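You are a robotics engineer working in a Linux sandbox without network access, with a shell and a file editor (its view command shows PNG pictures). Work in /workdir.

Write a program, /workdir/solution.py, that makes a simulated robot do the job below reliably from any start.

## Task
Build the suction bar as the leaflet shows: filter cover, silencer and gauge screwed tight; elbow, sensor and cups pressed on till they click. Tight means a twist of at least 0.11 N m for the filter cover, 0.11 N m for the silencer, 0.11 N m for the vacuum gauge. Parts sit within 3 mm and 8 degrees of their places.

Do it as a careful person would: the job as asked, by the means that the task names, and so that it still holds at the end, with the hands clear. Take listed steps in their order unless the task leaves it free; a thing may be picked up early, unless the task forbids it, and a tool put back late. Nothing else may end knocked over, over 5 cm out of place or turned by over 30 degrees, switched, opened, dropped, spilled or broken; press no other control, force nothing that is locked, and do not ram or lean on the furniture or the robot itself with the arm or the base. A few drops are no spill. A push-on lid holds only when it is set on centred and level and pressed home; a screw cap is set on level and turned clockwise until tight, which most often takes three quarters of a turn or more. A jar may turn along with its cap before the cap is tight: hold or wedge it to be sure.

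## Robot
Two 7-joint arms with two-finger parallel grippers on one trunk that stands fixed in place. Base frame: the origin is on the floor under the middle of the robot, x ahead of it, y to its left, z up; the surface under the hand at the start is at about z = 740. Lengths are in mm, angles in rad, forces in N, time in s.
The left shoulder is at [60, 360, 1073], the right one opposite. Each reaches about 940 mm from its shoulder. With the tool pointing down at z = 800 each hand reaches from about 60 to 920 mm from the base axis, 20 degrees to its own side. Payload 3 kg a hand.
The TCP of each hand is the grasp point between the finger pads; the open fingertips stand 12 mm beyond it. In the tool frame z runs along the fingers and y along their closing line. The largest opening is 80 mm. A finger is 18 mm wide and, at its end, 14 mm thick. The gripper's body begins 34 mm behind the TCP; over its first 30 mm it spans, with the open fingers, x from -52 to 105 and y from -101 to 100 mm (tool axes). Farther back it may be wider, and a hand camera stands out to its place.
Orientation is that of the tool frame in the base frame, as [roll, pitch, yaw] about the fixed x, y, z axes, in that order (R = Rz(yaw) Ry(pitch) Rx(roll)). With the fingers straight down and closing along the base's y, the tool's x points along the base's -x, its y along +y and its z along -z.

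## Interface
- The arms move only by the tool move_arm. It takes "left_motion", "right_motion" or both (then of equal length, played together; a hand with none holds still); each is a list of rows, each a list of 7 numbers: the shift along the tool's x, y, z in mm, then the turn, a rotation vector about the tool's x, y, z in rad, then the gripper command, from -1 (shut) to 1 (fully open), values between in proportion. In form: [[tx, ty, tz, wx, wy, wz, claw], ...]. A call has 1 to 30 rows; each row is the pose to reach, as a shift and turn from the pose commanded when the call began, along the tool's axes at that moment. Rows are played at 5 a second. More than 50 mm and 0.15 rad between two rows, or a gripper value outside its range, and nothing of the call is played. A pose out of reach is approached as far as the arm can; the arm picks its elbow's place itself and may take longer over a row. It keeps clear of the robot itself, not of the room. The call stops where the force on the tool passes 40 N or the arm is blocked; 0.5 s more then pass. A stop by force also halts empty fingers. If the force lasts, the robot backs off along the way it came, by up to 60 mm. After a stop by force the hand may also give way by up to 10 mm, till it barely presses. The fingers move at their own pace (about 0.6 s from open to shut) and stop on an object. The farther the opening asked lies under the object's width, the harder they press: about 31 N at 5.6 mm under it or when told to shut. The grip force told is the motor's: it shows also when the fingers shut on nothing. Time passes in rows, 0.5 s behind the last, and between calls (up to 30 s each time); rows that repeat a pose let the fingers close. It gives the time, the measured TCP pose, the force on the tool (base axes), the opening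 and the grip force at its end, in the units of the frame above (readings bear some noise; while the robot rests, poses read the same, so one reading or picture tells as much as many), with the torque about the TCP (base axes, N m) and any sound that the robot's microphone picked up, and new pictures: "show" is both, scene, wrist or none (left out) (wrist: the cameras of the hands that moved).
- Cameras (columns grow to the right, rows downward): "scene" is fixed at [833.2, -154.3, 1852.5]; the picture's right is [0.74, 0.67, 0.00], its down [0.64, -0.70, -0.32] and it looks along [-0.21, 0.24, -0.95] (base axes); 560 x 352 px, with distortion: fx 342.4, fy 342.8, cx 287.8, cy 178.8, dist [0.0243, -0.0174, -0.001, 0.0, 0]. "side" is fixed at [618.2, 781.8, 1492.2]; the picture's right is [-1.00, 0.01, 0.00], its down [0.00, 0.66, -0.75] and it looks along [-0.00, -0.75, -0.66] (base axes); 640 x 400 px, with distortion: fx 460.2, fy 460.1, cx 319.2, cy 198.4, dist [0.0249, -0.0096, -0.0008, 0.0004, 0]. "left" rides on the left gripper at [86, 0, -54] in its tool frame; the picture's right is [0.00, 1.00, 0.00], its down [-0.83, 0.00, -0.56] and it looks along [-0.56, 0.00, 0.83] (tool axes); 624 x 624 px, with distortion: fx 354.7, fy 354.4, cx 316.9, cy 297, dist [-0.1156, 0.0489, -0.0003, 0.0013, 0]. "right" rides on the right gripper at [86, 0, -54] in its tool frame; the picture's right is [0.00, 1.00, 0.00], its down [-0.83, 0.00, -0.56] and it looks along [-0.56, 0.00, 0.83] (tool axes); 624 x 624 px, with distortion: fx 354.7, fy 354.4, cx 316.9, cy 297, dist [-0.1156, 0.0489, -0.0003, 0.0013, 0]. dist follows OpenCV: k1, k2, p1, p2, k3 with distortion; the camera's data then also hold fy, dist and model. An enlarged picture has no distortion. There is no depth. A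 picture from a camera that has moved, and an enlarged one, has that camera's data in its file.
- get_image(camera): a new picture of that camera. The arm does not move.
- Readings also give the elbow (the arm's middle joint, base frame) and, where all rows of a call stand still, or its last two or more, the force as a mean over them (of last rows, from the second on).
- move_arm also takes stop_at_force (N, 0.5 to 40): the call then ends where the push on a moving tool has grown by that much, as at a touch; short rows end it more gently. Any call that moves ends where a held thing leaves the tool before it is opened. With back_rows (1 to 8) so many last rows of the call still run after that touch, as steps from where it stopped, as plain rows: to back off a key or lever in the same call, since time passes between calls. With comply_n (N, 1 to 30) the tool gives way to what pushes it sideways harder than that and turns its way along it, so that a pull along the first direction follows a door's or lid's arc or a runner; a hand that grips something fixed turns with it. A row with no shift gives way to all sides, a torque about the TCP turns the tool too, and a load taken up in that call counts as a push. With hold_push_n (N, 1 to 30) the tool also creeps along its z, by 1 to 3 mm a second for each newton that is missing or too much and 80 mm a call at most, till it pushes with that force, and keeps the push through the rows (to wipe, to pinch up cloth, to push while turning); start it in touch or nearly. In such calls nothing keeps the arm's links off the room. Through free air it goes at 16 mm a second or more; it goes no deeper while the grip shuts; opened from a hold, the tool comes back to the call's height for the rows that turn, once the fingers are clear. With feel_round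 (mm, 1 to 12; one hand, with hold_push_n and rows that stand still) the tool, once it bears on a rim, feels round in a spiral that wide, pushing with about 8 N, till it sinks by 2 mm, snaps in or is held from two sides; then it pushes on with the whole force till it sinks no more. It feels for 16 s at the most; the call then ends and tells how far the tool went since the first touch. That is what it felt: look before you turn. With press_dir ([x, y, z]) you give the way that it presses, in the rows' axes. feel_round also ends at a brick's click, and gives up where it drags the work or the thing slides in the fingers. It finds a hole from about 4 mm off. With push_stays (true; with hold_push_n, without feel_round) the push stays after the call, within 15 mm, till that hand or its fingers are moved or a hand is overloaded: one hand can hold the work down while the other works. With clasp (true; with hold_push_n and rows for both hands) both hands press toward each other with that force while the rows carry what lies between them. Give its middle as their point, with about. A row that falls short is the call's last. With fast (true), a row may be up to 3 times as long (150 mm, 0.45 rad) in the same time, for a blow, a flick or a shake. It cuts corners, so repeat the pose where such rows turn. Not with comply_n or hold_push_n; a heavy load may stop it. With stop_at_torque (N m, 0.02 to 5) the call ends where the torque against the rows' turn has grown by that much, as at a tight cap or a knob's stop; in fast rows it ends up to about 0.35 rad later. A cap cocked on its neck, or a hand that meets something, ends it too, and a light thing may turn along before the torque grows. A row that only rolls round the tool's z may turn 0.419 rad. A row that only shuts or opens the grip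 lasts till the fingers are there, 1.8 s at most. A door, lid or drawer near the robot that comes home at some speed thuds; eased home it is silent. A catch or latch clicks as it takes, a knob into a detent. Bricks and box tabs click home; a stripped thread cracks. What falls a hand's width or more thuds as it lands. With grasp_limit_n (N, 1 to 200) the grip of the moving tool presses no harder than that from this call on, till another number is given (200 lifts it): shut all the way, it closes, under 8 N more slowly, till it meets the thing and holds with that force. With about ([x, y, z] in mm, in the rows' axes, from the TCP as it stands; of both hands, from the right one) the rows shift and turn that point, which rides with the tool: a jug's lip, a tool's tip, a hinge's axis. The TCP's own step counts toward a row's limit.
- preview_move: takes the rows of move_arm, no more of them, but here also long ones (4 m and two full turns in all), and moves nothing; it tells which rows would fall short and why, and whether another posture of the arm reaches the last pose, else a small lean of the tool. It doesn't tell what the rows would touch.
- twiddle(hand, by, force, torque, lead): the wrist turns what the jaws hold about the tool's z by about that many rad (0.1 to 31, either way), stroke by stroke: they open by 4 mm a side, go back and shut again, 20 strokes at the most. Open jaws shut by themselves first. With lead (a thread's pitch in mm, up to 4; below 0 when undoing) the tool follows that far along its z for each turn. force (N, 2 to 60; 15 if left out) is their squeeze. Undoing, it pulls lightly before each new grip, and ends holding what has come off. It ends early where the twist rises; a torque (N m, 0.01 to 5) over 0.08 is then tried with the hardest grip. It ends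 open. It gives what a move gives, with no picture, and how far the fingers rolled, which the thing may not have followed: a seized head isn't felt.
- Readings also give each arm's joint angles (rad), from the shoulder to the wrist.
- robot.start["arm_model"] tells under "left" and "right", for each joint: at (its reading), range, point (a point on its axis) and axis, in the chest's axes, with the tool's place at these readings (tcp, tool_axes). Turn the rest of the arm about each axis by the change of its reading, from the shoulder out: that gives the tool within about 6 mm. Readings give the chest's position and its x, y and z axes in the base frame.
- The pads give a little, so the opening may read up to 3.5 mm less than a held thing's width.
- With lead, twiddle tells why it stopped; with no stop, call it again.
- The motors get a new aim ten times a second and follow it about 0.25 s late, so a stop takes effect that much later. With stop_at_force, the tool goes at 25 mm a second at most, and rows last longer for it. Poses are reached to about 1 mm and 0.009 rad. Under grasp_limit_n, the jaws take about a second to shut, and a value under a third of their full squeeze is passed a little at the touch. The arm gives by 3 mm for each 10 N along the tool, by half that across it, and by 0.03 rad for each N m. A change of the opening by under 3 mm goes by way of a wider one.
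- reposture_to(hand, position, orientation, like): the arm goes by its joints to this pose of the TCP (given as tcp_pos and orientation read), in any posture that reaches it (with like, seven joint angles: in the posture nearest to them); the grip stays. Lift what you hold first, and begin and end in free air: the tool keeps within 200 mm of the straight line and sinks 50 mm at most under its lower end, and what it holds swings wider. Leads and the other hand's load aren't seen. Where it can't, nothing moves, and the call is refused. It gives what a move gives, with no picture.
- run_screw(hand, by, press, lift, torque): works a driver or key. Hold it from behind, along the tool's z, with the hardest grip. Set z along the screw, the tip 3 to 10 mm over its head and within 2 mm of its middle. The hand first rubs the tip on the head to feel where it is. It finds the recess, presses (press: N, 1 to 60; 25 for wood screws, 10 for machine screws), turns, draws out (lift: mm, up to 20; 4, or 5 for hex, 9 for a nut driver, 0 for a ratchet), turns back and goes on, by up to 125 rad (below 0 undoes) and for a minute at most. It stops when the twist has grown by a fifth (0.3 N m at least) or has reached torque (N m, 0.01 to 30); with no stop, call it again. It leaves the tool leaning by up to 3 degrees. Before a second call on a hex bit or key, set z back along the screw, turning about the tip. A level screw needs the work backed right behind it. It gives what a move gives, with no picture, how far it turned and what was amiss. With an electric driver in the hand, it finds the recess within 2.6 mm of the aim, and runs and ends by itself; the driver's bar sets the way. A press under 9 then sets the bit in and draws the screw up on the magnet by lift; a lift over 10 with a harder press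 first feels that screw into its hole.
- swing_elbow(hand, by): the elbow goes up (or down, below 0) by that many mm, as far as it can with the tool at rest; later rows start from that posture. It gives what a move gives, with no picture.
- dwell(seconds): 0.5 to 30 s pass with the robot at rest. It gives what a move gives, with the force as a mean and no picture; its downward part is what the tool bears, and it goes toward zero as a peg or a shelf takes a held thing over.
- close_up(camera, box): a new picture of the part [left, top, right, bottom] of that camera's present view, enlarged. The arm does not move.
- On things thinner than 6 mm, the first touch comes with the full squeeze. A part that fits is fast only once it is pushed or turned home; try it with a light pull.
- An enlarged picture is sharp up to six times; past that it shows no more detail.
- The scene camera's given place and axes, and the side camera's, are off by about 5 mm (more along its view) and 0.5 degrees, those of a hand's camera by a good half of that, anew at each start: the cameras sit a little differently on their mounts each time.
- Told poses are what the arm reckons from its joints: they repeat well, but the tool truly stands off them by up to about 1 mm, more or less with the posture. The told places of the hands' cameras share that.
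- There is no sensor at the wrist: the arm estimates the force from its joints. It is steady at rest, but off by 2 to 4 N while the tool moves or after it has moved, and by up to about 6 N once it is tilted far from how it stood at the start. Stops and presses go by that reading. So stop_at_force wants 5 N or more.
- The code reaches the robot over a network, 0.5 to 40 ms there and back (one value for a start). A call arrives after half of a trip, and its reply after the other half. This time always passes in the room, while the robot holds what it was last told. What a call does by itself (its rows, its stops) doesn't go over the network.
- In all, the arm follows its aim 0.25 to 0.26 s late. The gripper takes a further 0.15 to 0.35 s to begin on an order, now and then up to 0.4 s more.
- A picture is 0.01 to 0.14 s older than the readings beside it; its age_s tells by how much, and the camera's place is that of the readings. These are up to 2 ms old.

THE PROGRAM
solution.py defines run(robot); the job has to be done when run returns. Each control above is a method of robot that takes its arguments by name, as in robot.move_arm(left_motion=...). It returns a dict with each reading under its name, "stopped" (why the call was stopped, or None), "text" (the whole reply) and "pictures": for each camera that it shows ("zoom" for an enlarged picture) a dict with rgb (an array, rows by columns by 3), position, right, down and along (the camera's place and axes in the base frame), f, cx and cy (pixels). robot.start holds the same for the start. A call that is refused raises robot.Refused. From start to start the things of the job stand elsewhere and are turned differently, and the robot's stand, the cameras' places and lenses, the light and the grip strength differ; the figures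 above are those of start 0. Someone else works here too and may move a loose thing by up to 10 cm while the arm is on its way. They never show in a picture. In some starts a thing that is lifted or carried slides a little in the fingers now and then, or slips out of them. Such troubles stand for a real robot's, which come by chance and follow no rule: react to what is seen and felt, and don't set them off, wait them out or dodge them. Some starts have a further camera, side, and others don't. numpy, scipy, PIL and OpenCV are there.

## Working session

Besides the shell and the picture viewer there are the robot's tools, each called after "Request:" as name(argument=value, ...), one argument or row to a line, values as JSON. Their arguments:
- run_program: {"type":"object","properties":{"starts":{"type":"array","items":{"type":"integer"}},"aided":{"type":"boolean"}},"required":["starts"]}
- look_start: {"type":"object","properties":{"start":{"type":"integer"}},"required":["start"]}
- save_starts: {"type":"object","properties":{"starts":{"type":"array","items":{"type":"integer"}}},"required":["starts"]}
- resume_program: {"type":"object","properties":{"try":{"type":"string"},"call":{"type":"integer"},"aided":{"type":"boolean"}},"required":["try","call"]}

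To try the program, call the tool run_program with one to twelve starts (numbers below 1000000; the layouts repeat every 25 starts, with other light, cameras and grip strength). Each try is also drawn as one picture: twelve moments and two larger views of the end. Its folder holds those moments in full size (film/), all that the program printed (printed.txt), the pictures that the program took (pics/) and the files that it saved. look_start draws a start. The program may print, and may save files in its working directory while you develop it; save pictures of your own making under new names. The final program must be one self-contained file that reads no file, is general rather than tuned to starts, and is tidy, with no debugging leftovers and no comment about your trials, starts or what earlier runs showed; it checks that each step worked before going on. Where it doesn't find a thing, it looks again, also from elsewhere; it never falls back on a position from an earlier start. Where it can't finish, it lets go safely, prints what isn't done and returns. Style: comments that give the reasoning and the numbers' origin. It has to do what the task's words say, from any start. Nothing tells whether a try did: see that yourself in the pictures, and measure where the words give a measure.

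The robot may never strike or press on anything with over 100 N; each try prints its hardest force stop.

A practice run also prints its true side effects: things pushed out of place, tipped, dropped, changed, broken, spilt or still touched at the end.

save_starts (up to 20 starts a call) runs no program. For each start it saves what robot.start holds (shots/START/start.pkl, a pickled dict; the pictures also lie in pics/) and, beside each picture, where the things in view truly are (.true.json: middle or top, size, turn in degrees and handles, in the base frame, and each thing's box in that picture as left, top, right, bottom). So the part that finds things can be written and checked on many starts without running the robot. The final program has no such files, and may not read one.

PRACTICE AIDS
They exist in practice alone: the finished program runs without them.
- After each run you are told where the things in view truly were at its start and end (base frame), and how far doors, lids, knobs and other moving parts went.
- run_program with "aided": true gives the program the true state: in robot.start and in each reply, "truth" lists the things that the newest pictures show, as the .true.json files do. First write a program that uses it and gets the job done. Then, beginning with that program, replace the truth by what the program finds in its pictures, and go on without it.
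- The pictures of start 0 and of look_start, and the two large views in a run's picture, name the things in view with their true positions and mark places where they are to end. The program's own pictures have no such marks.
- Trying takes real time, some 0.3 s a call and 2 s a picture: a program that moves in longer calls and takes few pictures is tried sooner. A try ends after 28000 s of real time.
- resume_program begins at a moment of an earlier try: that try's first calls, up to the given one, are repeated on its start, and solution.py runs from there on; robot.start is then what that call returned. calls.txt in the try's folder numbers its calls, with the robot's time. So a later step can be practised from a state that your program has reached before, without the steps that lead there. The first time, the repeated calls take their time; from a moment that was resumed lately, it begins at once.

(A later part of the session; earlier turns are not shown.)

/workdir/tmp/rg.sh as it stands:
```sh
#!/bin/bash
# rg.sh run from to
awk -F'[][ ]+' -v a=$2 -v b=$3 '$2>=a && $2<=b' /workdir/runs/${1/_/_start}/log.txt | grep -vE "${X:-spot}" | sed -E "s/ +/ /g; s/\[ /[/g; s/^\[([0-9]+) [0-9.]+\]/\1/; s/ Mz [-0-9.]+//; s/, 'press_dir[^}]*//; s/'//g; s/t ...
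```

```bash
cd /workdir && cat src/d_hand.py; cat tmp/dev.py
```

```text
# ----------------------------------------------------------------- the hands
# A stance is (x, y, z, heading, lean): the pinch point between the pads, the tool's turn about
# the vertical, and its turn about the closing line. At heading 0 the camera is on the robot's
# side of the fingers; a positive lean raises the camera. The stems lie beyond the reach of an
# upright tool, so there the tool leans outward while the part hangs upright between the pads.

PINCH = 4.0           # the pinch point lies this far beyond the TCP, 8 mm short of the fingertips
FULL_OPENING = 80.0
PLAY = 7.0            # the jaws open by this much more than a part's width to let go of it
EASY_STRETCH = 698.0  # shoulder to wrist; by the arm model the straight arm measures 719 mm
FULL_STRETCH = 715.0
ROLL_MIDDLE, ROLL_RANGE = 0.79, 2.65  # the last joint's range, less 0.2 rad at either end


def tool_axes(stances):
    """Axes of the tool, as columns, for one stance or for many."""
    stances = np.asarray(stances, float)
    return Rotation.from_euler("ZY", stances[..., 3:]).as_matrix() * (-1, 1, -1)


def tool_pose(stance):
    axes = tool_axes(stance)
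    return pose(stance[:3] - PINCH * axes[:, 2], axes)


def raised(stance, by):
    return np.asarray(stance, float) + (0, 0, by, 0, 0)


def gripper_shape(opening):
    """Fingers and body as boxes in the tool's frame; the first two are the fingertips."""
    shape = Shape()
    for half_x, half_y, z0, z1, out in ((9, 7.3, -7, 12, 7.3), (10, 6, -15, -5, 14.5), (11, 7.5, -35, -15, 18.5)):
        for sign in (-1, 1):
            shape += block(half_x, half_y, z0, z1, (0, sign * (opening / 2 + out)))
    return shape + block(19, 101, -100, -33.5)


WRIST = (block(13, 17, -80, -42, (-39, 0))     # box opposite the camera
         + block(19, 15, -85, -48, (91, 0))    # camera
         + block(30, 6, -95, -68, (50, 0))     # its stalk
         + block(60, 60, -150, -100)           # flange
         + block(140, 65, -265, -150))         # last links


def draught(stance):
    """How far the hand's lowest corner is below the pinch."""
    corners = np.array((gripper_shape(0) + WRIST).boxes) - PINCH * UP
    return (corners * -tool_axes(stance)[2]).max(1).sum(1).max()


class Hand:
    """One arm with its gripper and camera."""

    def __init__(self, robot, name):
        self.robot, self.name, self.reply = robot, name, robot.start
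        chest = pose(robot.start["chest position"], np.transpose(robot.start["chest axes"]))
        self.shoulder = apply(chest, robot.start["arm_model"][name]["point"][0])
        self.outward = 1 if name == "left" else -1
        self.mount = np.eye(4)  # from the camera as told to the camera as it really sits
        self.white = None       # the colour that the table has in its pictures
        self.opening = FULL_OPENING
        self.aim = self.T       # the pose that it was last told to take
        self.latched = False    # whether the part that it worked on last has clicked home and stayed so
        self.wide = View(robot.get_image(camera=name)["pictures"][name])
        self.camera = inverse(self.T) @ self.wide.told

    @property
    def T(self):
        turn = Rotation.from_euler("xyz", self.reply[f"{self.name}_orientation"])
        return pose(self.reply[f"{self.name}_tcp_pos"], turn.as_matrix())

    @property
    def width(self):
        return self.reply[f"{self.name}_gripper_width"]

    @property
    def heard(self):
        return str(self.reply.get("heard") or "")

    @property
    def fell_short(self):
        return "out of reach" in self.reply["text"]

    @property
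    def stance(self):
        return self.stance_of(self.T)

    def stance_of(self, T):
        heading = bearing(T[:3, 1]) - np.pi / 2
        return self.unwound(np.r_[apply(T, PINCH * UP), heading, np.arctan2(T[2, 0], -T[2, 2])])

    def roll(self, stances):
        """How far the last joint is from the middle of its range."""
        return stances[..., 3] - bearing(stances[..., :3] - self.shoulder) + self.outward * ROLL_MIDDLE

    def unwound(self, stances):
        """The same stances with the headings counted as the last joint can reach them."""
        stances = np.array(stances, float)
        roll = self.roll(stances)
        stances[..., 3] += wrap(roll) - roll
        return stances

    def stretch(self, stances):
        """Shoulder to wrist, which by the arm model is 207 mm behind the TCP and 88 mm aside."""
        axis = tool_axes(stances)[..., 2]
        arm = stances[..., :3] - (207 + PINCH) * axis - self.shoulder
        lengthwise = (arm * axis).sum(-1)
        return np.hypot(lengthwise, norm(arm - lengthwise[..., None] * axis) - 88)

    def within_reach(self, stance, limit=EASY_STRETCH):
        """The stance, drawn in toward the shoulder as far as it has to be."""
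        stance = np.array(stance, float)
        inward = self.shoulder[:2] - stance[:2]
        for _ in range(200):
            if self.stretch(stance) <= limit:
                break
            stance[:2] += 2 * inward / norm(inward)
        return stance

    def send(self, moves, **options):
        """Play rows of shift and turn from the commanded pose. Gives why the arm stopped early, or None."""
        claw = np.clip(2 * self.opening / FULL_OPENING - 1, -1, 1)
        rows = [[float(value) for value in (*move, claw)] for move in moves]
        self.reply = self.robot.move_arm(**{f"{self.name}_motion": rows}, **options)
        # A catch snaps as it takes and pops as it comes undone; the part looks the same either way.
        self.latched = (self.latched or "snap" in self.heard or "click" in self.heard) and "pop" not in self.heard
        # The commanded pose isn't told, so it is kept count of. A call that ends early leaves it
        # where the tool is, unless it says that it is on the rows' line.
        stopped, end = self.reply["stopped"], moves[-1]
        if stopped or self.fell_short:
            got = inverse(self.aim) @ self.T
            got, weights = np.r_[got[:3, 3], rotvec(got)], np.array([1, 1, 1, 50, 50, 50])
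            way = np.linspace([0 * got, *moves[:-1]], moves, 30).reshape(-1, 6)
            misses = norm(np.c_[(way - got)[:, :3], wrap(way - got)[:, 3:]] * weights)
            end = way[misses.argmin()] if "row's line" in str(stopped) and misses.min() < 3 else got
        self.aim = self.aim @ pose(end[:3], end[3:])
        return stopped

    def move(self, *stances, pace=45.0, **options):
        """Go through the stances in straight lines, pace mm to a row."""
        rows, start = [], self.stance_of(self.aim)
        for number, end in enumerate(stances):
            way = end - start
            # A row may turn 0.15 rad; a repeated row keeps the arm from cutting a corner.
            count = int(max(norm(way[:3]) / pace, norm(way[3:]) / 0.135)) + 1
            rows += rows[-1:] * (number > 0)
            rows += [self.within_reach(start + way * (i + 1) / count, FULL_STRETCH + 2) for i in range(count)]
            start = end
        for first in range(0, len(rows), 26):
            moves = [inverse(self.aim) @ tool_pose(row) for row in rows[first:first + 26]]
            moves = [np.r_[move[:3, 3], rotvec(move)] for move in moves]
            # A tool that has come to stand askew needs some more rows to get back on the line.
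            count = int(max(norm(moves[0][:3]) / 49, norm(moves[0][3:]) / 0.149)) + 1
            if self.send([moves[0] * i / count for i in range(1, count)] + moves, **options) or self.fell_short:
                break
        return self.reply["stopped"]

    def feel(self, push):
        """Bear down on a rim with the held part and feel round for the way in."""
        self.send([np.zeros(6)] * 2, hold_push_n=push, feel_round=3, press_dir=(-self.aim[2, :3]).tolist())
        self.aim = self.T

    def roll_to(self, stance, pace=0.4, **options):
        """Go to an upright stance by rolling about the tool's axis alone, which allows longer rows."""
        turn = self.stance_of(self.aim)[3] - stance[3]
        end = np.r_[(inverse(self.aim) @ tool_pose(stance))[:3, 3], 0, 0, turn]
        count = min(30, int(abs(turn) / pace) + 1)
        return self.send([end * (i + 1) / count for i in range(count)], **options)

    def travel(self, stance, skyline, hanging=12, via=()):
        """Go to a stance over a skyline, with hanging mm below the pinch, and by way of any corners."""
        stance = self.unwound(stance)
        for leeway in (2.5, 2.5, 6):
            here = self.stance
            height = skyline + 12 + max(hanging, draught(here), draught(stance))
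            done = np.cumsum(norm(np.diff([here[:2], *via, stance[:2]], axis=0)))
            corners = [np.r_[corner, height, (here + (stance - here) * so_far / done[-1])[3:]]
                       for corner, so_far in zip(via, done)]
            up, down = ([raised(end, height - end[2])] * int(end[2] < height - 1) for end in (here, stance))
            beside = done[-1] < 6 and norm((stance - here)[3:]) < 0.1
            if self.move(*([] if beside else up + corners + down), stance):
                raise Trouble(f"the {self.name} hand was stopped on its way ({self.reply['stopped']})")
            self.lift_elbow()
            # In free air the measured pose scatters round the commanded one, which evens out errors of count.
            miss, via = inverse(self.aim) @ self.T, ()
            self.aim = self.aim @ pose(miss[:3, 3] / 3, rotvec(miss) / 3)
            if norm((self.stance - stance) * (1, 1, 1, 50, 50)) < leeway:
                return
        raise Trouble(f"the {self.name} hand does not reach its place")

    def lift_elbow(self):
        """From move to move the elbow drifts out to the side, till joints run into their limits."""
        if self.fell_short or abs(self.reply[f"{self.name}_joint angles"][2]) > 0.5:
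            self.reply = self.robot.swing_elbow(hand=self.name, by=400)  # as high as it goes

    def jaws(self, opening, **options):
        """Open or shut the fingers with the arm at rest."""
        self.opening = opening
        self.send([np.zeros(6)], **options)

    def outlook(self):
        """The camera as it stands now, for working out what a picture would show."""
        self.wide.T = self.T @ self.camera @ self.mount
        self.wide.screens = [(gripper_shape(self.width), self.T)]
        return self.wide

    def view(self, picture, white=None):
        # The told places of camera and tool err differently, by up to 1 mm; what counts is the tool's.
        picture = {**picture, "position": apply(self.T, self.camera[:3, 3])}
        return View(picture, self.mount, self.outlook().screens, white)

    def look(self):
        return self.view(self.robot.get_image(camera=self.name)["pictures"][self.name])

    def look_closely(self, point, margin):
        """An enlarged picture of a point and margin mm around it."""
        wide = self.outlook()
        side = wide.size.min()
        half = np.clip(margin * wide.scale(point), side / 12, side / 2)  # sharp up to six times
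        middle = np.clip(wide.project(point), half, wide.size - half)
        box = [int(value) for value in (*(middle - half), *(middle + half))]
        return self.view(self.robot.close_up(camera=self.name, box=box)["pictures"]["zoom"], self.white)


# ======================= development tail =======================
import pickle, time, sys, traceback, functools
np.set_printoptions(precision=1, suppress=True, linewidth=200)
_LOG = open('log.txt', 'w', buffering=1)
_S = dict(n=0, t=0.0, truth={}, k=0, view=None, fit=[], seat=-1)
def _log(*a): print(f"[{_S['n']:3d} {_S['t']:6.1f}]", *a, file=_LOG)
class _Robot:
    def __init__(s, r): s._r = r; s.start = r.start; s.Refused = r.Refused; s._truth(r.start)
    def _truth(s, rep):
        tr = rep.get('truth')
        if not tr: return
        _S['rawtruth'] = tr
    def __getattr__(s, name):
        f = getattr(s._r, name)
        def call(**kw):
            _S['n'] += 1
            rep = f(**kw); _S['t'] = rep.get('clock', _S['t']); s._truth(rep)
            if name == 'move_arm':
                h = 'left' if 'left_motion' in kw else 'right'
                o = {k: v for k, v in kw.items() if 'motion' not in k}
                _log('     mv', h[0], len(kw[h + '_motion']), np.array(rep[h + '_tcp_pos']), 'yaw %.2f' % rep[h + '_orientation'][2], 'F', np.array(rep[h + '_contact_force']), 'J3 %.2f' % rep[h + '_joint angles'][2], 'SHORT' * ('out of reach' in rep['text']), 'Mz', rep[h + '_moment'][2], 'w', rep[h + '_gripper_width'], rep[h + '_gripper_force'], o or '', 'STOP ' + rep['stopped'].split('):')[-1].split(';')[0][:70] if rep['stopped'] else '', 'HEARD ' + str(rep['heard']) if rep.get('heard') else '')
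            elif name == 'swing_elbow': _log('     swing', kw['hand'][0], np.array(rep[kw['hand'] + '_tcp_pos']), 'J3 %.2f' % rep[kw['hand'] + '_joint angles'][2], 'w', rep[kw['hand'] + '_gripper_width'], rep[kw['hand'] + '_gripper_force'], rep['stopped'] or '')
            elif name not in ('get_image', 'close_up'): _log('    ', name, kw, rep['text'][:300].replace('\n', ' '))
            else: _S['pic'] = list(rep['pictures'].values())[0]
            return rep
        return call
def _overlay(view, items, text, save=True):
    im = np.clip(view.image, 0, 255).astype(np.uint8)[..., ::-1].copy()
    for k, (shape, T, others) in enumerate(items):
        _, px, _ = view.outline(shape, T, others, max(0.7, 7 / view.scale(T[:3, 3])))
        for p in px: cv2.circle(im, tuple(int(round(x * 8)) for x in p), 9, [(0, 255, 0), (255, 0, 255)][k % 2], -1, cv2.LINE_AA, 3)
    cv2.putText(im, text, (3, 615), 0, 0.9, (0, 255, 255), 2)
    if not save: return im
    cv2.imwrite(f"o{_S['n']:03d}_{text.split()[0]}_{text.split()[1]}.jpg", im)
def _d(A, B):
    return np.r_[B[:3, 3] - A[:3, 3], np.degrees(rotvec(B @ inverse(A)))]
_fit = fit
def fit(views, shape, T, spread, others=(), *a, **k):
    R, q = _fit(views, shape, T, spread, others, *a, **k); _S['fit'].append((views[0], shape, T, R, q, others)); _S['fit'] = _S['fit'][-40:]; return R, q
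_spot = spot_parts
def spot_parts(view, kind, *a, **k):
    t = time.process_time(); F = _spot(view, kind, *a, **k); _S['view'] = view; _S['found'] = F
    _log('   spot', kind.name, '%.1fs' % (time.process_time() - t), *['%.2f %s s%.0f' % (m, T[:3, 3], np.degrees(slant(T))) for m, T in F[:5] if m > .2]); return F
def _short(k): return k.name.split()[-1]
_REC = open('rec.pkl', 'wb')
def _keep(tag, **kw): pickle.dump(dict(tag=tag, n=_S['n'], truth=_S.get('rawtruth'), **{'VT': _S.get('VT'), 'pic': _S.get('pic'), **kw}), _REC); _REC.flush()
def _wrap(cls, name):
    def deco(g):
        f = getattr(cls, name)
        setattr(cls, name, lambda self, *a, **k: g(f, self, *a, **k))
    return deco
@_wrap(Hand, 'view')
def _(f, h, *a):
    v = f(h, *a); _S['VT'] = v.T; v.pic = a[0]; return v
def _true(kind, T):
    """truth minus estimate for the nearest thing of this kind"""
    c = [t for t in _S.get('rawtruth') or [] if _short(kind) in t['name']]
    if not c: return ''
    p = apply(T, kind.shape.cloud); m = kind.middle(T) + (6 * T[:3, 1] if kind is ELBOW else 0)
    t = min(c, key=lambda t: norm(np.array(t['centre']) - m)); d = np.array(t['centre']) - m
    return f"TRUE d {d} tilt {t.get('tilt')} vs {np.degrees(slant(T)):.0f}" if norm(d) < 25 else 'TRUE far'
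@_wrap(Bench, 'survey')
def _(f, b, **k):
    f(b, **k); _log('BAR', b.bar[:3, 3], rotvec(b.bar)[2].round(4), 'scenery', len(b.scenery), 'trays', len(b.trays), 'missing', [k.name for k in KINDS if b.missing(k)], 'spots', *[s.middle[:2] for s in b.berths(b.loose[-1])[:6]])
@_wrap(Job, 'attempt')
def _(f, job, seat, **k):
    _log('== SEAT', SEATS.index(seat), seat.kind.name); b = job.bench; _S['seat'] = SEATS.index(seat)
    _keep('state', pic=None, seat=SEATS.index(seat), bar=b.bar, mounts=[h.mount for h in b.hands], scenery=b.scenery, trays=b.trays, failed=list(b.failed), bare=b.bare, loose=[(p.kind.name, p.T) for p in b.loose], fitted=[(SEATS.index(s), p.T) for s, p in b.fitted.items()])
    try: return f(job, seat, **k)
    except Trouble as e: _log('TROUBLE', e); raise
@_wrap(Bench, 'search')
def _(f, b, kind, fallen):
    _log('  SEARCH', kind.name, fallen, b.trail.get(kind, [0])[0]); f(b, kind, fallen); _log('  SEARCHED missing', b.missing(kind), *[f'{p.middle} s{np.degrees(slant(p.T)):.0f} {_true(kind, p.T)}' for p in b.loose[-1:] if p.kind is kind])
@_wrap(Bench, 'take_stock')
def _(f, b, *a, **k): f(b, *a, **k)
@_wrap(Bench, 'sweep')
def _(f, b, *a):
    for tile, view in f(b, *a):
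        if _S['seat'] >= 0: _keep('search', kind=SEATS[_S['seat']].kind.name, VT=view.T, white=view.white, screens=view.screens[0][1], centre=tile, bar=b.bar)
        yield tile, view
_rec = recognise
def recognise(views, kind, T, levels, others):
    t = time.process_time(); m, R = _rec(views, kind, T, levels, others)
    _log('  IDENT', _short(kind), '%.2f' % m, kind.middle(R), 's%.0f' % np.degrees(slant(R)), '%.0fs' % (time.process_time() - t), _true(kind, R))
    ims = [cv2.resize(_overlay(v, [(kind.shape, R, others)], f'ident {_short(kind)} {m:.2f} s{np.degrees(slant(R)):.0f}', False), (400, 400), interpolation=cv2.INTER_AREA) for v in views]
    cv2.imwrite(f"o{_S['n']:03d}_ident_{_short(kind)}.jpg", np.hstack(ims))
    _keep('ident', pic=None, kind=kind.name, T0=T, T=R, merit=m, views=[dict(pic=v.pic, VT=v.T, white=v.white, screens=v.screens[0][1], tag='search') for v in views]); return m, R
@_wrap(Bench, 'relocate')
def _(f, b, hand, part):
    T = part.T
    try: f(b, hand, part)
    finally:
        m = _S.get('exam', 0)
        _log('  RELOC', _short(part.kind), '%.2f' % m, part.middle, _d(T, part.T), _true(part.kind, part.T))
        _overlay(_S['view'], [(part.kind.shape, part.T, b.screens(part.T[:3, 3]))], f'reloc {_short(part.kind)} {m:.2f}')
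        _keep('reloc', kind=part.kind.name, T0=T, T=part.T, mount=hand.mount, white=hand.white, hand=hand.T, w=hand.width, bar=b.bar)
@_wrap(Job, 'pick')
def _(f, job, grasp, *a, **k):
    _log('  PLAN', grasp.hand.name, 'cost %.1f' % grasp.cost, grasp.stance[:3], np.degrees(grasp.stance[3:]), 'w %.0f+%.0f' % (grasp.width, grasp.opening - grasp.width), '' if grasp.square else 'ROUGH', 'uplean %.0f' % np.degrees(upright_lean(grasp.held))); return f(job, grasp, *a, **k)
@_wrap(Bench, 'measure_held')
def _(f, b, grasp):
    H = grasp.held; t = time.process_time(); r = f(b, grasp); h = grasp.hand; part = grasp.part
    _log('  HELD', _short(part.kind), 'tool d', grasp.held[:3, 3] - H[:3, 3], 'swing %.1f' % np.degrees(upright_lean(grasp.held) - upright_lean(H)), 'q %.2f' % _S['merit'], '%.0fs' % (time.process_time() - t), _true(part.kind, grasp.carried))
    _overlay(_S['fit'][-1][0], [(part.kind.shape, h.T @ grasp.held, ())], f"held {_short(part.kind)} {_S['merit']:.2f}")
    _keep('held', kind=part.kind.name, T0=h.T @ H, T=h.T @ grasp.held, mount=h.mount, white=h.white, hand=h.T, w=h.width, bar=b.bar); return r
_ex = examine
def examine(*a, **k): r = _ex(*a, **k); _S['exam'] = r[0]; _S['view'] = a[0]; return r
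_fh, _fs = find_held, find_seated
def find_held(*a): r = _fh(*a); _S['merit'] = r[0]; return r
def find_seated(*a): r = _fs(*a); _S['seated'] = (a[0], *r, a[-1]); return r
@_wrap(Bench, 'local_bar')
def _(f, b, *a):
    r = f(b, *a); v, sh, T, R, q, o = _S['fit'][-1]; p = pose((v.eye[0], v.eye[1], 790))
    _log('  LBAR q %.2f' % q, _d(p, R @ inverse(T) @ p)); _S['lbar'] = r; return r
@_wrap(Job, 'set_on')
def _(f, job, seat):
    r = f(job, seat); _log('  SET foot-home', job.grasp.carried[:3, 3] - r[:3, 3], np.degrees(job.grasp.hand.stance[3:])); return r
@_wrap(Job, 'set_down')
def _(f, job, *d):
    if d: _log('  BERTH', d[0].middle, 's%.0f y%.0f' % (np.degrees(slant(d[0].T)), np.degrees(bearing(d[0].T[:3, 2]))))
    _S['down'] = True
    try: f(job, *d)
    finally: _S['down'] = False
@_wrap(Job, 'let_go')
def _(f, job):
    g = job.grasp
    if _S.get('down'): _log('  DOWN', g.part.kind.middle(g.carried), 's%.0f' % np.degrees(slant(g.carried)), np.degrees(g.hand.stance[3:]))
    f(job)
@_wrap(Bench, 'inspect')
def _(f, b, hand, seat):
    part = f(b, hand, seat); v, q, R, o = _S['seated']; d = _d(b.home(seat), R)
    _log('  SEATED', _short(seat.kind), b.in_place(part), 'q %.2f' % q, d[:3], 'tilt %.1f' % np.degrees(slant(R)), 'yaw %.1f' % d[5] if seat.kind.period else '', _true(seat.kind, R)); _overlay(v, [(seat.kind.shape, R, o)], f'seated {_short(seat.kind)} {q:.2f}')
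    _keep('seated', kind=seat.kind.name, seat=SEATS.index(seat), T=R, mount=hand.mount, white=hand.white, hand=hand.T, w=hand.width, bar=b.bar, lbar=_S.get('lbar')); return part
@_wrap(Hand, 'roll_to')
def _(f, h, stance, **k):
    a = h.stance[3]; r = f(h, stance, **k)
    if 'pace' in k:
        tr = h.robot.get_image(camera=h.name).get('truth') if _S.get('rawtruth') else []
        _log('  TWIST', _short(SEATS[_S['seat']].kind), ('S' if r else 'n' if 'stop_at_torque' in k else 'e') + '%.2f' % (a - h.stance[3]), *[t['yaw'] for t in tr or [] if _short(SEATS[_S['seat']].kind) in t['name']])
    return r
_run = run
def run(robot):
    try: _run(_Robot(robot))
    except Exception: _log(traceback.format_exc()); print(traceback.format_exc()[-600:])
    _log('TRUTH', *[f"{t['name']} {t['centre']} {t['yaw']} {t.get('tilt')};" for t in _S.get('rawtruth') or []])
    import resource; _log('END cpu', time.process_time(), 'MB', resource.getrusage(0).ru_maxrss // 1000)
```

```bash
cd /workdir && W=240 tmp/rg.sh 036_55 414 436
```

```text
414 mv r 1 [832.7 4.4 856.7] yaw 0.01 F [1.9 -1.1 2.6] J3 0.33 w 58.8 0.0 {grasp_limit_n: 200} 
415 mv r 3 [832.7 4.2 895.8] yaw 0.01 F [2. -0.1 -0.1] J3 0.35 w 58.8 0.1 
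416 SEATED cup True q 0.84 [-0. 0.3 0.4] tilt 0.3 TRUE d [-0.5 -0.2 0.7] tilt 0 vs 0
416 == SEAT 17 cup
416 PLAN right cost 9.0 [919.8 -321.8 779.6] [40. -35.] w 52+14 uplean -35
417 mv r 23 [917.9 -323. 832.6] yaw -2.44 F [2. -0.6 2.4] J3 0.40 w 65.9 0.0 
418 RELOC cup 0.78 [918.7 -320.9 764.7] [-1.2 0.9 0.7 -0.1 0. -0.5] TRUE d [-0.7 -0.1 0.3] tilt 0 vs 0
419 mv r 1 [916.6 -322.4 827.4] yaw -2.44 F [1.7 -0.9 2.3] J3 0.40 w 65.9 0.0 
420 mv r 1 [917.2 -322.4 820.2] yaw -2.44 F [1.3 0.3 1.6] J3 0.40 w 65.9 0.2 {@force: 10.0} STOP F 
420 TROUBLE the hand does not get down to it
421 mv r 1 [916.2 -322.2 821.2] yaw -2.44 F [2.4 0.7 2. ] J3 0.40 w 65.9 0.0 {grasp_limit_n: 200} 
422 mv r 3 [916. -322.4 861.2] yaw -2.44 F [1.8 -0.8 0.8] J3 0.40 w 65.9 0.0 
422 SEARCH cup True [918.7 -320.9 764.7]
423 mv r 9 [832.3 -343.2 941. ] yaw -3.13 F [2.4 -1.3 1.1] J3 -0.02 w 79.8 0.1 
425 mv r 7 [851.1 -255.9 890.9] yaw 2.36 F [1.7 -0.9 0.2] J3 -0.19 w 79.8 0.0 
427 mv r 12 [851.2 -387.9 890.5] yaw -2.35 F [0.5 0. 1.4] J3 0.18 w 79.8 0.0 
429 mv r 19 [910.5 -320.8 891.1] yaw 0.00 F [2. -0.1 1. ] J3 0.39 w 79.8 0.0 
430 IDENT cup 0.86 [918.2 -321.5 765. ] s0 11s TRUE d [-0.2 0.5 -0. ] tilt 0 vs 0
430 SEARCHED missing 0 [918.2 -321.5 765. ] s0 TRUE d [-0.2 0.5 -0. ] tilt 0 vs 0
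430 == SEAT 17 cup
430 PLAN right cost 10.2 [920.1 -243.5 779.9] [40. -35.] w 52+14 uplean -35
431 mv r 25 [918.4 -244.3 833.1] yaw -2.44 F [1.4 -1.1 2.5] J3 0.36 w 65.9 0.1 
432 RELOC cup 0.79 [919.1 -242.8 764.4] [-1.1 0.7 -0. -0.1 0. 0.3] TRUE d [-0.1 -0.2 0.6] tilt 0 vs 0
433 mv r 1 [917.7 -243.8 828.8] yaw -2.44 F [1.5 -0.7 2.5] J3 0.36 w 65.9 0.0 
434 mv r 2 [917.7 -244.5 783.3] yaw -2.44 F [1.2 0.5 1.4] J3 0.36 w 65.9 0.0 {@force: 10.0} 
435 mv r 1 [917.7 -244.7 783.3] yaw -2.44 F [1.1 1. 1.7] J3 0.36 w 50.4 23.0 
436 mv r 2 [918. -244.9 807.1] yaw -2.44 F [2.4 0. -0.1] J3 0.36 w 50.4 22.5 
```

```bash
cd /workdir && W=200 X=' mv | swing ' tmp/rg.sh 036_57 282 392; ls runs/036*57*/ | head -30
```

```text
282 SEATED silencer True q 0.83 [0.7 0.4 0.8] tilt 0.1 
282 == SEAT 12 gauge
282 PLAN right cost 3.9 [668.5 -136. 774. ] [140. 0.] w 40+14 uplean 0
285 spot gauge 0.2s 0.80 [667.6 -135.1 746. ] s0
285 RELOC gauge 0.80 [667.6 -135. 762. ] [-0.8 1. 0. -0.1 0. 0.8] 
290 TROUBLE the right hand was stopped on its way (stopped in row 7 (right hand): the held thing left the tool; the commanded pose is now the measured one)
292 SEARCH gauge True [720.6 -80.8 873.9]
294 spot gauge 9.3s
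295 spot gauge 10.0s
296 spot gauge 5.6s 0.22 [674.3 -199.7 752.4] s54
297 spot gauge 8.0s
299 spot gauge 8.7s 0.24 [803.5 -150.8 737.9] s0
302 spot gauge 7.8s 0.25 [887.4 92.3 745.4] s53
305 spot gauge 4.9s
313 spot gauge 0.1s
313 spot gauge 2.6s
313 spot gauge 2.8s
313 IDENT gauge 0.05 [899.2 92.6 748.3] s8 35s 
320 spot gauge 2.7s
320 spot gauge 2.0s
320 spot gauge 2.1s
320 IDENT gauge 0.13 [812.8 -143. 750. ] s42 34s 
327 spot gauge 1.5s 0.20 [674.8 -29.1 753.1] s53
327 spot gauge 2.5s
327 spot gauge 2.9s
327 IDENT gauge 0.07 [668.8 -5.5 751.7] s55 37s 
329 spot gauge 9.2s
330 spot gauge 6.1s
331 spot gauge 7.4s
332 spot gauge 7.0s
333 spot gauge 3.3s
335 spot gauge 7.4s 0.26 [810.7 -146.7 737.8] s0 0.20 [784.3 -216.6 745.3] s53 0.20 [780.7 -137.9 745.2] s53
338 spot gauge 10.9s
345 spot gauge 2.2s
345 spot gauge 1.9s
345 spot gauge 2.3s
345 IDENT gauge 0.07 [818.8 -143.1 750.9] s56 31s 
352 spot gauge 3.3s 0.21 [826. -208.3 752.4] s53
352 spot gauge 3.8s
352 spot gauge 2.2s
352 IDENT gauge 0.14 [819.1 -214. 745. ] s45 25s 
358 spot gauge 2.0s
358 spot gauge 2.4s
358 spot gauge 4.0s
358 IDENT gauge 0.06 [804. -140.6 756.4] s57 32s 
360 spot gauge 5.5s 0.59 [560. -271.2 757.8] s90 0.21 [567. -281.1 758.2] s90
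366 spot gauge 1.5s 0.62 [560.9 -271.9 757.8] s90 0.23 [603.6 -288.5 758.1] s90
366 spot gauge 1.8s 0.51 [560.3 -270.9 757.6] s90 0.22 [553.9 -279.9 758.2] s90
366 spot gauge 1.0s 0.51 [560.5 -271.1 758.1] s90
366 IDENT gauge 0.77 [575.5 -276.7 758.3] s87 9s 
366 SEARCHED missing 0 [575.5 -276.7 758.3] s87 
366 == SEAT 12 gauge
366 PLAN right cost 9.3 [582. -279.1 758.6] [159.7 -30. ] w 40+14 uplean 57
368 RELOC gauge 0.77 [575. -276.7 758.3] [-0.4 0. 0. -0. -0.1 -0.1] 
372 BERTH [588. 2. 754.3] s0 y0
376 DOWN [588.2 2.1 756.2] s6 [192.1 50. ]
385 spot gauge 2.6s 0.58 [585.4 2.8 739.1] s0 0.24 [583.5 14.5 757.3] s90
385 spot gauge 2.6s 0.85 [585.7 2.1 738.9] s0 0.24 [602.3 1.1 757.9] s90
385 spot gauge 1.6s 0.78 [585.9 1.9 739.2] s0
385 IDENT gauge 0.74 [585.6 2.7 755.4] s0 12s 
385 == SEAT 12 gauge
385 PLAN right cost 3.5 [585.6 2.6 767.4] [200. 0.] w 40+14 uplean -0
391 spot gauge 0.2s 0.76 [585.6 1.1 739.3] s0
391 RELOC gauge 0.75 [585.6 1.2 755.3] [-0.1 -1.7 -0.1 -0.3 -0.4 160.7] 
calls.txt
film
film.png
log.txt
o026_reloc_spring.jpg
o033_held_spring.jpg
o039_seated_spring.jpg
o042_reloc_spring.jpg
o049_held_spring.jpg
o055_seated_spring.jpg
o057_reloc_spring.jpg
o064_held_spring.jpg
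o070_seated_spring.jpg
o073_reloc_spring.jpg
o081_held_spring.jpg
o087_seated_spring.jpg
o089_reloc_bush.jpg
o096_held_bush.jpg
o102_seated_bush.jpg
o104_reloc_bush.jpg
o111_held_bush.jpg
o117_seated_bush.jpg
o119_reloc_bush.jpg
o126_held_bush.jpg
o132_seated_bush.jpg
o135_reloc_bush.jpg
o143_held_bush.jpg
o149_seated_bush.jpg
o151_reloc_filter.jpg
o159_held_filter.jpg
```

```bash
cd /workdir && cat src/f_bench.py
```

```text
# ----------------------------------------------------------------- the bench

FOUND = 0.4       # merit from which a match is taken for a part; stray edges give up to about 0.3
CLEAR = 0.5       # merit that leaves no doubt, even in a coarse picture
BAR_FOUND = 0.55  # the bar shows 0.7 of its edges or more, a pose that is 2 mm off only half


class Bench:
    """What is known of the things on the table, and the ways to find out more."""

    def __init__(self, robot):
        self.hands = [Hand(robot, "right"), Hand(robot, "left")]
        self.overviews = [View(picture) for picture in robot.start["pictures"].values()]
        self.bar = None
        self.trays = []                  # size and pose of each
        self.scenery = np.zeros((0, 3))  # points on the leaflet, the trays and their pegs
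        self.failed = []                 # stances in which the part in work could not be gripped
        self.bare = np.zeros((0, 3))     # places with nothing on them: x, y and the room around
        self.loose = []                  # parts that have yet to be fitted
        self.fitted = {}                 # seat: the part on it
        self.trail = {}                  # kind: the places where one belongs, or was last seen or held

    # -- what is where

    @property
    def table(self):
        return TABLE if self.bar is None else self.bar[2, 3]

    @property
    def parts(self):
        return [*self.loose, *self.fitted.values()]

    @property
    def skyline(self):
        return max([self.table + STEM_TOP] + [part.T[2, 3] + part.kind.height for part in self.parts])

    def home(self, seat):
        return self.bar @ pose((*seat.at, seat.home))

    def things(self, but=None):
        return [(BAR, self.bar)] + [(part.kind.shape, part.T) for part in self.parts if part is not but]

    def obstacles(self, but=None):
        cloud = np.vstack([self.scenery] + [apply(T, shape.cloud) for shape, T in self.things(but)])
        return Obstacles(cloud, self.table + (2 if len(self.trays) == len(TRAYS) else TRAY), self.failed)

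    def screens(self, point):
        return close_to(point, self.things())

    def levels(self, point):
        """Heights on which a part may rest at a point, which is known to about 12 mm."""
        levels, on_table = [TRAY] * (len(self.trays) < len(TRAYS)), True
        for size, T in [(BAR_SIZE, self.bar), *self.trays]:
            beyond = np.max(np.abs(apply(inverse(T), point)[:2]) - np.divide(size[:2], 2))
            levels += [size[2]] * int(beyond < 12)
            on_table &= beyond > -12
        return self.table + np.unique(levels + [0] * int(on_table))

    def missing(self, kind):
        return sum(seat.kind is kind for seat in SEATS) - sum(part.kind is kind for part in self.parts)

    def lose(self, part):
        """Take a loose part off the list, so that it is looked for anew."""
        self.loose.remove(part)
        self.trail[part.kind] = [part.middle]

    def in_place(self, part):
        """Whether a part sits on its seat within the 3 mm and 8 degrees of the task."""
        if part is None:
            return False
        off = inverse(self.home(part.seat)) @ part.T
        turn = wrap(bearing(off[:3, 0]), part.kind.period) if part.kind.period else 0
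        # Sideways the seat itself guides a part, so there the camera's own error of 1 mm is allowed for.
        return abs(off[2, 3]) < 3 and norm(off[:2, 3]) < 3 + 1 and max(slant(off), abs(turn)) < np.radians(8)

    def berths(self, part):
        """The part as it could rest on some free spots: least upset first, then where both hands have most room."""
        kind, berths = part.kind, []
        places = self.bare[:, :2]
        room = np.minimum(self.bare[:, 2], KDTree(self.obstacles(part).cloud[:, :2]).query(places)[0] - 6)
        costs = norm(places - (self.bar[0, 3] - 180, 0)) / 100 + (40 - room).clip(0) / 20
        costs[room < kind.extent + 8] = np.inf
        for _ in range(6):
            if costs.min(initial=np.inf) < np.inf:
                spot = places[costs.argmin()]
                for rest in rests(kind, fallen=True, count=8):
                    goal = Part(kind, pose((*spot, self.table)) @ rest)
                    # A part is stood up most easily if its top points to the robot.
                    berths.append(((goal.upset, costs.min() + 2 * rest[0, 2]), goal))
                costs[norm(places - spot) < 70] = np.inf
        return [goal for _, goal in sorted(berths, key=FIRST)]

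    # -- moving about

    def go(self, hand, stance, **how):
        """Bring a hand to a stance, and the other one out of its way."""
        for other in self.hands:
            if other is not hand:
                self.park(other)
        hand.travel(stance, self.skyline, **how)

    def by_the_front(self, start, end):
        """Corners of a way that runs in front of the bar, as what falls behind the stems is out of reach."""
        (x, y, _), (_, goal, _) = apply(inverse(self.bar), [start[:3], end[:3]])
        front, side = -BAR_SIZE[0] / 2 - 30, BAR_SIZE[1] / 2 + 30
        corners = [np.clip(y, -side, side)] * int(x > front) + [np.clip(y, goal - 40, goal + 40)]
        return apply(self.bar, grid([front], corners, [0]))[:, :2] if abs(y - goal) > 80 else ()

    def park(self, hand):
        """Out to its own side, well over the bench."""
        stance = np.array([*hand.shoulder[:2] + (500, 120 * hand.outward), TABLE + 240, 0, 0])
        if norm(stance[:3] - hand.stance[:3]) > 30:
            stance[3] = hand.roll(hand.stance) - hand.roll(stance)
            hand.travel(stance, self.skyline + 25)

    def gaze(self, hand, point, distance, turn=0.0, lean=0.0):
        """Hold the camera at about distance from a point, which it sees past the fingers."""
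        stance = np.array([*point, bearing(point - hand.shoulder) - hand.outward * turn, lean])
        sight = np.array([-0.35, 0, 0.94])  # in the tool's axes, the middle of the picture's free part
        stance[:3] -= tool_axes(stance) @ (hand.camera[:3, 3] + distance * sight - PINCH * UP)
        stance[2] = max(stance[2], self.skyline + 25)
        stance, obstacles = hand.within_reach(stance, EASY_STRETCH - 8), Obstacles(self.scenery, self.table)
        while obstacles.clearance(stance[None], FULL_OPENING)[0] < 40:
            stance[0] -= 10
        hand.opening = FULL_OPENING
        self.go(hand, stance)

    def viewpoints(self, hand, point):
        """Up to three stances from which the camera sees a point, from sides as different as can be."""
        stances = grid([0], [0], [0], around(16), (-0.15, 0, 0.25, 0.5))
        axes = tool_axes(stances)
        sights, cameras = axes @ (-0.64, 0, 0.77), axes @ (hand.camera[:3, 3] - PINCH * UP)  # just past the fingertips
        eyes = point + sights * np.minimum((self.skyline + 30 + cameras[:, 2] - point[2]) / sights[:, 2], -190)[:, None]
        stances = hand.unwound(np.c_[eyes - cameras, stances[:, 3:]])
        able = ((hand.stretch(stances) < EASY_STRETCH + 5) & (np.abs(hand.roll(stances)) < ROLL_RANGE)
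                & (Obstacles(self.scenery, self.table).clearance(stances, FULL_OPENING) > 30))
        probes = point + 6 * np.r_[np.eye(3), -np.eye(3)[:2]]
        hidden = [np.any([np.zeros(5)] + [shape.hides(apply(inverse(T), probes), apply(inverse(T), eye), 0)
                                          for shape, T in self.screens(point)], axis=0).mean() for eye in eyes]
        worth = {three: sum(norm(sights[i] - sights[j]) ** 0.5 - hidden[i] for i, j in zip(three, np.roll(three, 1)))
                 for three in itertools.combinations(np.flatnonzero(able), min(3, able.sum()))}
        return sorted(stances[list(max(worth, key=worth.get))], key=hand.roll)

    def nearest_hand(self, point):
        return min(self.hands, key=lambda hand: norm(hand.shoulder - point))

    # -- looking

    def survey(self, height):
        """Find the bar, set both cameras right by it, and find the leaflet, parts, trays and bare places."""
        shots, guesses = [], [spot_bar(view) for view in self.overviews]

        def shoot(hand):
            shots.append((hand, hand.look()))
            guesses.append(spot_bar(shots[-1][1]))
            guesses.sort(key=FIRST)

        for hand in self.hands:
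            for aside in (310, 80):
                self.go(hand, (640, aside * hand.outward, TABLE + height, 0, 0))
                shoot(hand)
            hand.white = shots[-1][1].white
            if guesses[0][0] > 150:
                raise Trouble("the bar is nowhere to be seen")
            # Seen with the hand turned three ways, an error of its camera's mount shows itself.
            for turn, lean in ((1.6, 0.0), (3.1, 0.4)):
                self.gaze(hand, guesses[0][1][:3, 3] + (-30, 40 * hand.outward, BAR_SIZE[2]), height, turn, lean)
                shoot(hand)
        views = [view for _, view in shots]
        outer, inner, others = views[0::4], views[1::4], views[2::4] + views[3::4]
        fits = [find_bar(view, T) for view, (_, T) in zip(inner + inner, guesses) if T is not None]
        near, _ = max(fits, key=SECOND)
        sightings = [(hand, view, *find_bar(view, near)) for hand, view in shots]
        sightings = [sighting[:3] for sighting in sightings if sighting[3] > BAR_FOUND]
        if len({hand for hand, _, _ in sightings}) < 2:
            raise Trouble("the bar does not look as it should")
        self.bar, mounts = calibrate(sightings)
        for hand, view in shots:
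            hand.mount = mounts[hand]
            view.T = view.told @ hand.mount
        T, quality = find_leaflet(inner, self.bar)
        if quality > FOUND:
            self.scenery = apply(T @ LEAFLET_LEAN, grid([0], span(210, 10), np.arange(3, 305, 10)))
        # Springs are too fine to be told in these pictures; they and what is doubtful wait for a closer look.
        for view in inner + outer + others:
            ahead = view.eye + 280 * view.T[:3, 2]
            self.take_stock(view, [kind for kind in KINDS if kind is not SPRING], ahead, 280, least=CLEAR)
        for size, slots in TRAYS:
            T = find_tray(inner + outer, size, slots, self.loose, self.table)
            if T is not None:
                self.note_tray(size, slots, T)
        self.bare = bare_places(inner + outer, [part.T[:2, 3] for part in self.loose], self.table)

    def note_tray(self, size, slots, T):
        self.trays.append((size, T))
        pegs = [kind.stand.cloud + (*at, TRAY) for kind, at in slots if kind.stand]
        top = block(size[0] / 2, size[1] / 2, 0, TRAY).cloud
        self.scenery = np.vstack([self.scenery, apply(T, np.vstack([top, *pegs]))])
        for kind, at in slots:
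            self.trail.setdefault(kind, []).append(apply(T, (*at, TRAY)))

    def known(self, point):
        """Whether a point lies within a part that is accounted for."""
        return any(norm(point - part.middle) < part.kind.extent for part in self.parts)

    def take_stock(self, view, kinds, centre, radius, least=FOUND):
        """Note those missing parts that a view shows upright on the trays."""
        for kind in filter(self.missing, kinds):
            for merit, T in spot_parts(view, kind, rests(kind, False), centre, radius,
                                       lambda _: [self.table + TRAY], [(BAR, self.bar)]):
                touching = [norm(kind.middle(T) - part.middle) < kind.radius + part.kind.radius - 4
                            for part in self.parts]
                if merit > least and self.missing(kind) and not any(touching):
                    self.loose.append(Part(kind, T))

    def identify(self, part):
        """Look from several sides at what may be a missing part, and note it if it is one."""
        kind, hand, views = part.kind, self.nearest_hand(part.middle), []
        for stance in self.viewpoints(hand, part.middle):
            hand.opening = FULL_OPENING
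            self.go(hand, stance)
            views.append(hand.look_closely(part.middle, kind.extent + 25))
        if views:
            merit, T = recognise(views, kind, part.T, self.levels, self.screens(part.middle))
            if merit > FOUND and not self.known(kind.middle(T)):
                self.loose.append(Part(kind, T))

    def sweep(self, tiles, turn, lean):
        """Enlarged pictures of the tiles, one by one: (tile, view)."""
        while len(tiles):
            hand = self.nearest_hand(tiles[0])
            self.gaze(hand, tiles[0], 250, turn, lean)
            seen = (norm(tiles - tiles[0]) < 140) & hand.outlook().shows(tiles)
            for tile in tiles[seen]:
                yield tile, hand.look_closely(tile, 105)
            tiles = tiles[1:][~seen[1:]]

    def suspects(self, kind, pictures):
        """What may be a part in the pictures of a sweep: clear matches at once, the best doubtful ones at its end."""
        doubtful = []
        for tile, view in pictures:
            for merit, T in spot_parts(view, kind, rests(kind, True), tile, 75, self.levels, self.things()):
                part = Part(kind, T)
                if merit > FOUND / 3 and not self.known(part.middle):
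                    if merit > CLEAR:
                        yield part
                    else:
                        doubtful.append((merit, part))
        for _ in range(3):
            if doubtful:
                _, best = max(doubtful, key=FIRST)
                doubtful = [(merit, part) for merit, part in doubtful if norm(part.middle - best.middle) > 15]
                yield best

    def search(self, kind, fallen):
        """Look for the missing parts of a kind: along their trail, then all over."""
        tiles = grid(span(260, 130), span(520, 130), [20]) + self.bar[:3, 3]
        tiles = tiles[[norm((tile - self.nearest_hand(tile).shoulder)[:2]) < 960 for tile in tiles]]
        away = KDTree(np.array(self.trail.get(kind) or [self.bar[:3, 3]])[:, :2]).query(tiles[:, :2])[0]
        tiles, away = tiles[away.argsort()], np.sort(away)
        near, far, tried = tiles[away < 190], tiles[away >= 190], []
        # From the front; from straight above, which shows what lies behind the bar; from the side.
        front, above, aside = (0, 0), (2.8, 0.4), (1.4, 0.2)
        for tile, view in () if fallen else self.sweep(near, *front):
            self.take_stock(view, [kind], tile, 75)
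            if not self.missing(kind):
                return
        for todo, angles in (near, front), (near, above), (far, front), (near, aside), (far, above):
            for part in self.suspects(kind, self.sweep(todo, *angles)):
                if sum(norm(part.middle - place) < 12 for place in tried) < 2:
                    tried.append(part.middle)
                    self.identify(part)
                if not self.missing(kind):
                    return

    def relocate(self, hand, part):
        """Measure a loose part again from close by, as someone may have moved it."""
        kind = part.kind
        view, others = hand.look_closely(part.middle, kind.radius + 32), self.screens(part.middle)
        if share_shown(view, kind, part.T, others) < 0.45:
            return
        found = [] if part.upset else spot_parts(view, kind, rests(kind, False), part.middle, 0, self.levels, others)
        # Just where it was, its edges are proof enough, however the light falls on it.
        [T] = best_matches([view], kind.shape, [part.T], grid(span(6, 0.7), span(6, 0.7), [0]), others, 0.5)
        merit, T = max([*found, examine(view, kind, T, others, credit=0.75)], key=FIRST)
        if merit < 0.85 * FOUND:
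            raise Trouble("it is no longer where it was")
        part.T = T

    def measure_held(self, grasp):
        """See how a part sits in the fingers, where it may have slid or swung."""
        hand, kind = grasp.hand, grasp.part.kind
        view = hand.look_closely(kind.middle(grasp.carried), kind.extent + 17)
        merit, T = find_held(view, kind, grasp.carried, hand.T @ pose(PINCH * UP))
        if merit > FOUND:
            grasp.held = inverse(hand.T) @ T

    def local_bar(self, grasp):
        """The bar as the camera sees it from here, so that the arm's errors are the same for part and seat."""
        others = self.things()[1:] + [(grasp.part.kind.shape, grasp.carried)]
        view, frame = grasp.hand.look(), pose(grasp.hand.stance[:3])
        [T] = best_matches([view], BAR, [self.bar], grid(*[span(4, 0.6)] * 3), others, 0.4)
        T, quality = fit([view], BAR, T, (1, 1, 1, 0.005, 0.005, 0.005), others, 1.5, frame, self.bar)
        return T if quality > BAR_FOUND else self.bar

    def inspect(self, hand, seat):
        """The part that a hand's camera sees on a seat, all the way down or not; None if there is none."""
        kind, home = seat.kind, self.home(seat)
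        view = hand.look_closely(kind.middle(home), kind.radius + 32)
        merit, T = find_seated(view, kind, home, seat.way, self.screens(home[:3, 3]))
        # A bright wire gives a merit of 0.55 or more, all else 0.7; an empty seat gives up to 0.42.
        return Part(kind, T, seat) if merit > (0.45 if kind is SPRING else 0.55) else None
```

```bash
cd /workdir && d=$(ls -d runs/036*55*); grep -n -E '^ *(419|420|421|434)\b' $d/calls.txt | cut -c1-600; ls $d/pics | head -3; ls $d/pics | wc -l; ls $d/film; grep -n "\[420 " $d/log.txt | cut -c1-300
```

```text
419:419 642.8 s move_arm
420:420 644.1 s move_arm
421:421 644.9 s move_arm
434:434 682.5 s move_arm
000_left.json
000_left.png
000_right.json
224
00_0s.png
01_26s.png
02_92s.png
03_117s.png
04_147s.png
05_187s.png
06_247s.png
07_308s.png
08_383s.png
09_476s.png
10_621s.png
11_755s.png
499:[420  644.1]      mv r 1 [ 917.2 -322.4  820.2] yaw -2.44 F [1.3 0.3 1.6] J3 0.40  Mz -0.03 w 65.9 0.2 {'stop_at_force': 10.0} STOP  the force on the tool changed by as much as was asked 
500:[420  644.1] TROUBLE the hand does not get down to it
```

```bash
cd /workdir && grep -h "TROUBLE" runs/0{28,29,30,31,32,33,34,35,36}*/log.txt | sed 's/^\[[^]]*\] *//' | cut -c1-120 | sort | uniq -c | sort -rn | head -30; W=240 X=' mv | swing ' tmp/rg.sh 036_55 436 480
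```

```text
     33 TROUBLE no hand can take it where it lies
     18 TROUBLE the left hand did not get to its place (dropped on purpose)
      5 TROUBLE the right hand did not get to its place (dropped on purpose)
      2 TROUBLE the right hand did not get to its place (out of reach)
      1 TROUBLE the right hand was stopped on its way (stopped in row 7 (right hand): the held thing left the tool; the commande
      1 TROUBLE the right hand has no room to take it
      1 TROUBLE the left hand was stopped on its way (stopped in row 16 (left hand): the held thing left the tool; the commanded
      1 TROUBLE the hand touched something on its way down
      1 TROUBLE the hand does not get down to it
      1 TROUBLE it is not in the fingers, which are 4 mm apart
      1 TROUBLE it is not fast in its place
      1 TROUBLE it is no longer where it was
      1 TROUBLE it has moved too far in the fingers
438 LBAR q 0.83 [-0.1 0.1 0.5 -0.1 0.2 -0.1]
442 SET foot-home [-0.1 0. 0.1] [40.1 -35.6]
447 SEATED cup True q 0.73 [0.3 0.7 0.2] tilt 0.1 TRUE d [-0.8 -0.2 1. ] tilt 0 vs 0
447 == SEAT 18 cup
447 PLAN right cost 2.3 [918.2 -321.5 780.5] [-0. -26.] w 52+14 uplean -26
449 spot cup 0.2s 0.84 [918.6 -321.2 747.4] s0
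449 RELOC cup 0.83 [918.6 -321.2 764.9] [0.4 0.3 -0.1 0. -0.1 1. ] TRUE d [-0.6 0.2 0.1] tilt 0 vs 0
453 BERTH [702. -16. 756.3] s0 y0
457 DOWN [701.9 -15.9 756.9] s0 [18.5 -25.7]
459 == SEAT 18 cup
459 PLAN left cost 0.2 [702. -15.9 772.4] [-20. -8.] w 52+14 uplean -8
463 spot cup 0.3s 0.82 [701.2 -16.3 739.3] s0
463 RELOC cup 0.81 [701.3 -16.3 756.8] [-0.5 -0.4 -0.1 0.1 -0.3 -19.2] TRUE d [0.7 0.3 0.2] tilt 0 vs 0
469 LBAR q 0.90 [-0. -0.2 0.9 -0.1 0.3 0. ]
473 SET foot-home [0.2 0. 0.5] [-0.3 -8.2]
478 SEATED cup True q 0.78 [-0.6 0. -0.4] tilt 0.1 TRUE d [0.1 0.1 1.6] tilt 0 vs 0
479 TRUTH coil spring [835.0, 185.0, 789.0] -143.0 0; brass bush [834.0, 185.0, 813.0] -142.0 0; coil spring [834.0, 95.0, 789.0] -142.0 0; brass bush [834.0, 95.0, 813.0] -142.0 0; coil spring [834.0, 5.0, 789.0] -163.0 0; brass bush [834.
479 END cpu 130.0939514 MB 426grep: runs/029*/log.txt: No such file or directory
grep: runs/030*/log.txt: No such file or directory
grep: runs/032*/log.txt: No such file or directory
grep: runs/033*/log.txt: No such file or directory
grep: runs/034*/log.txt: No such file or directory
grep: runs/035*/log.txt: No such file or directory
```

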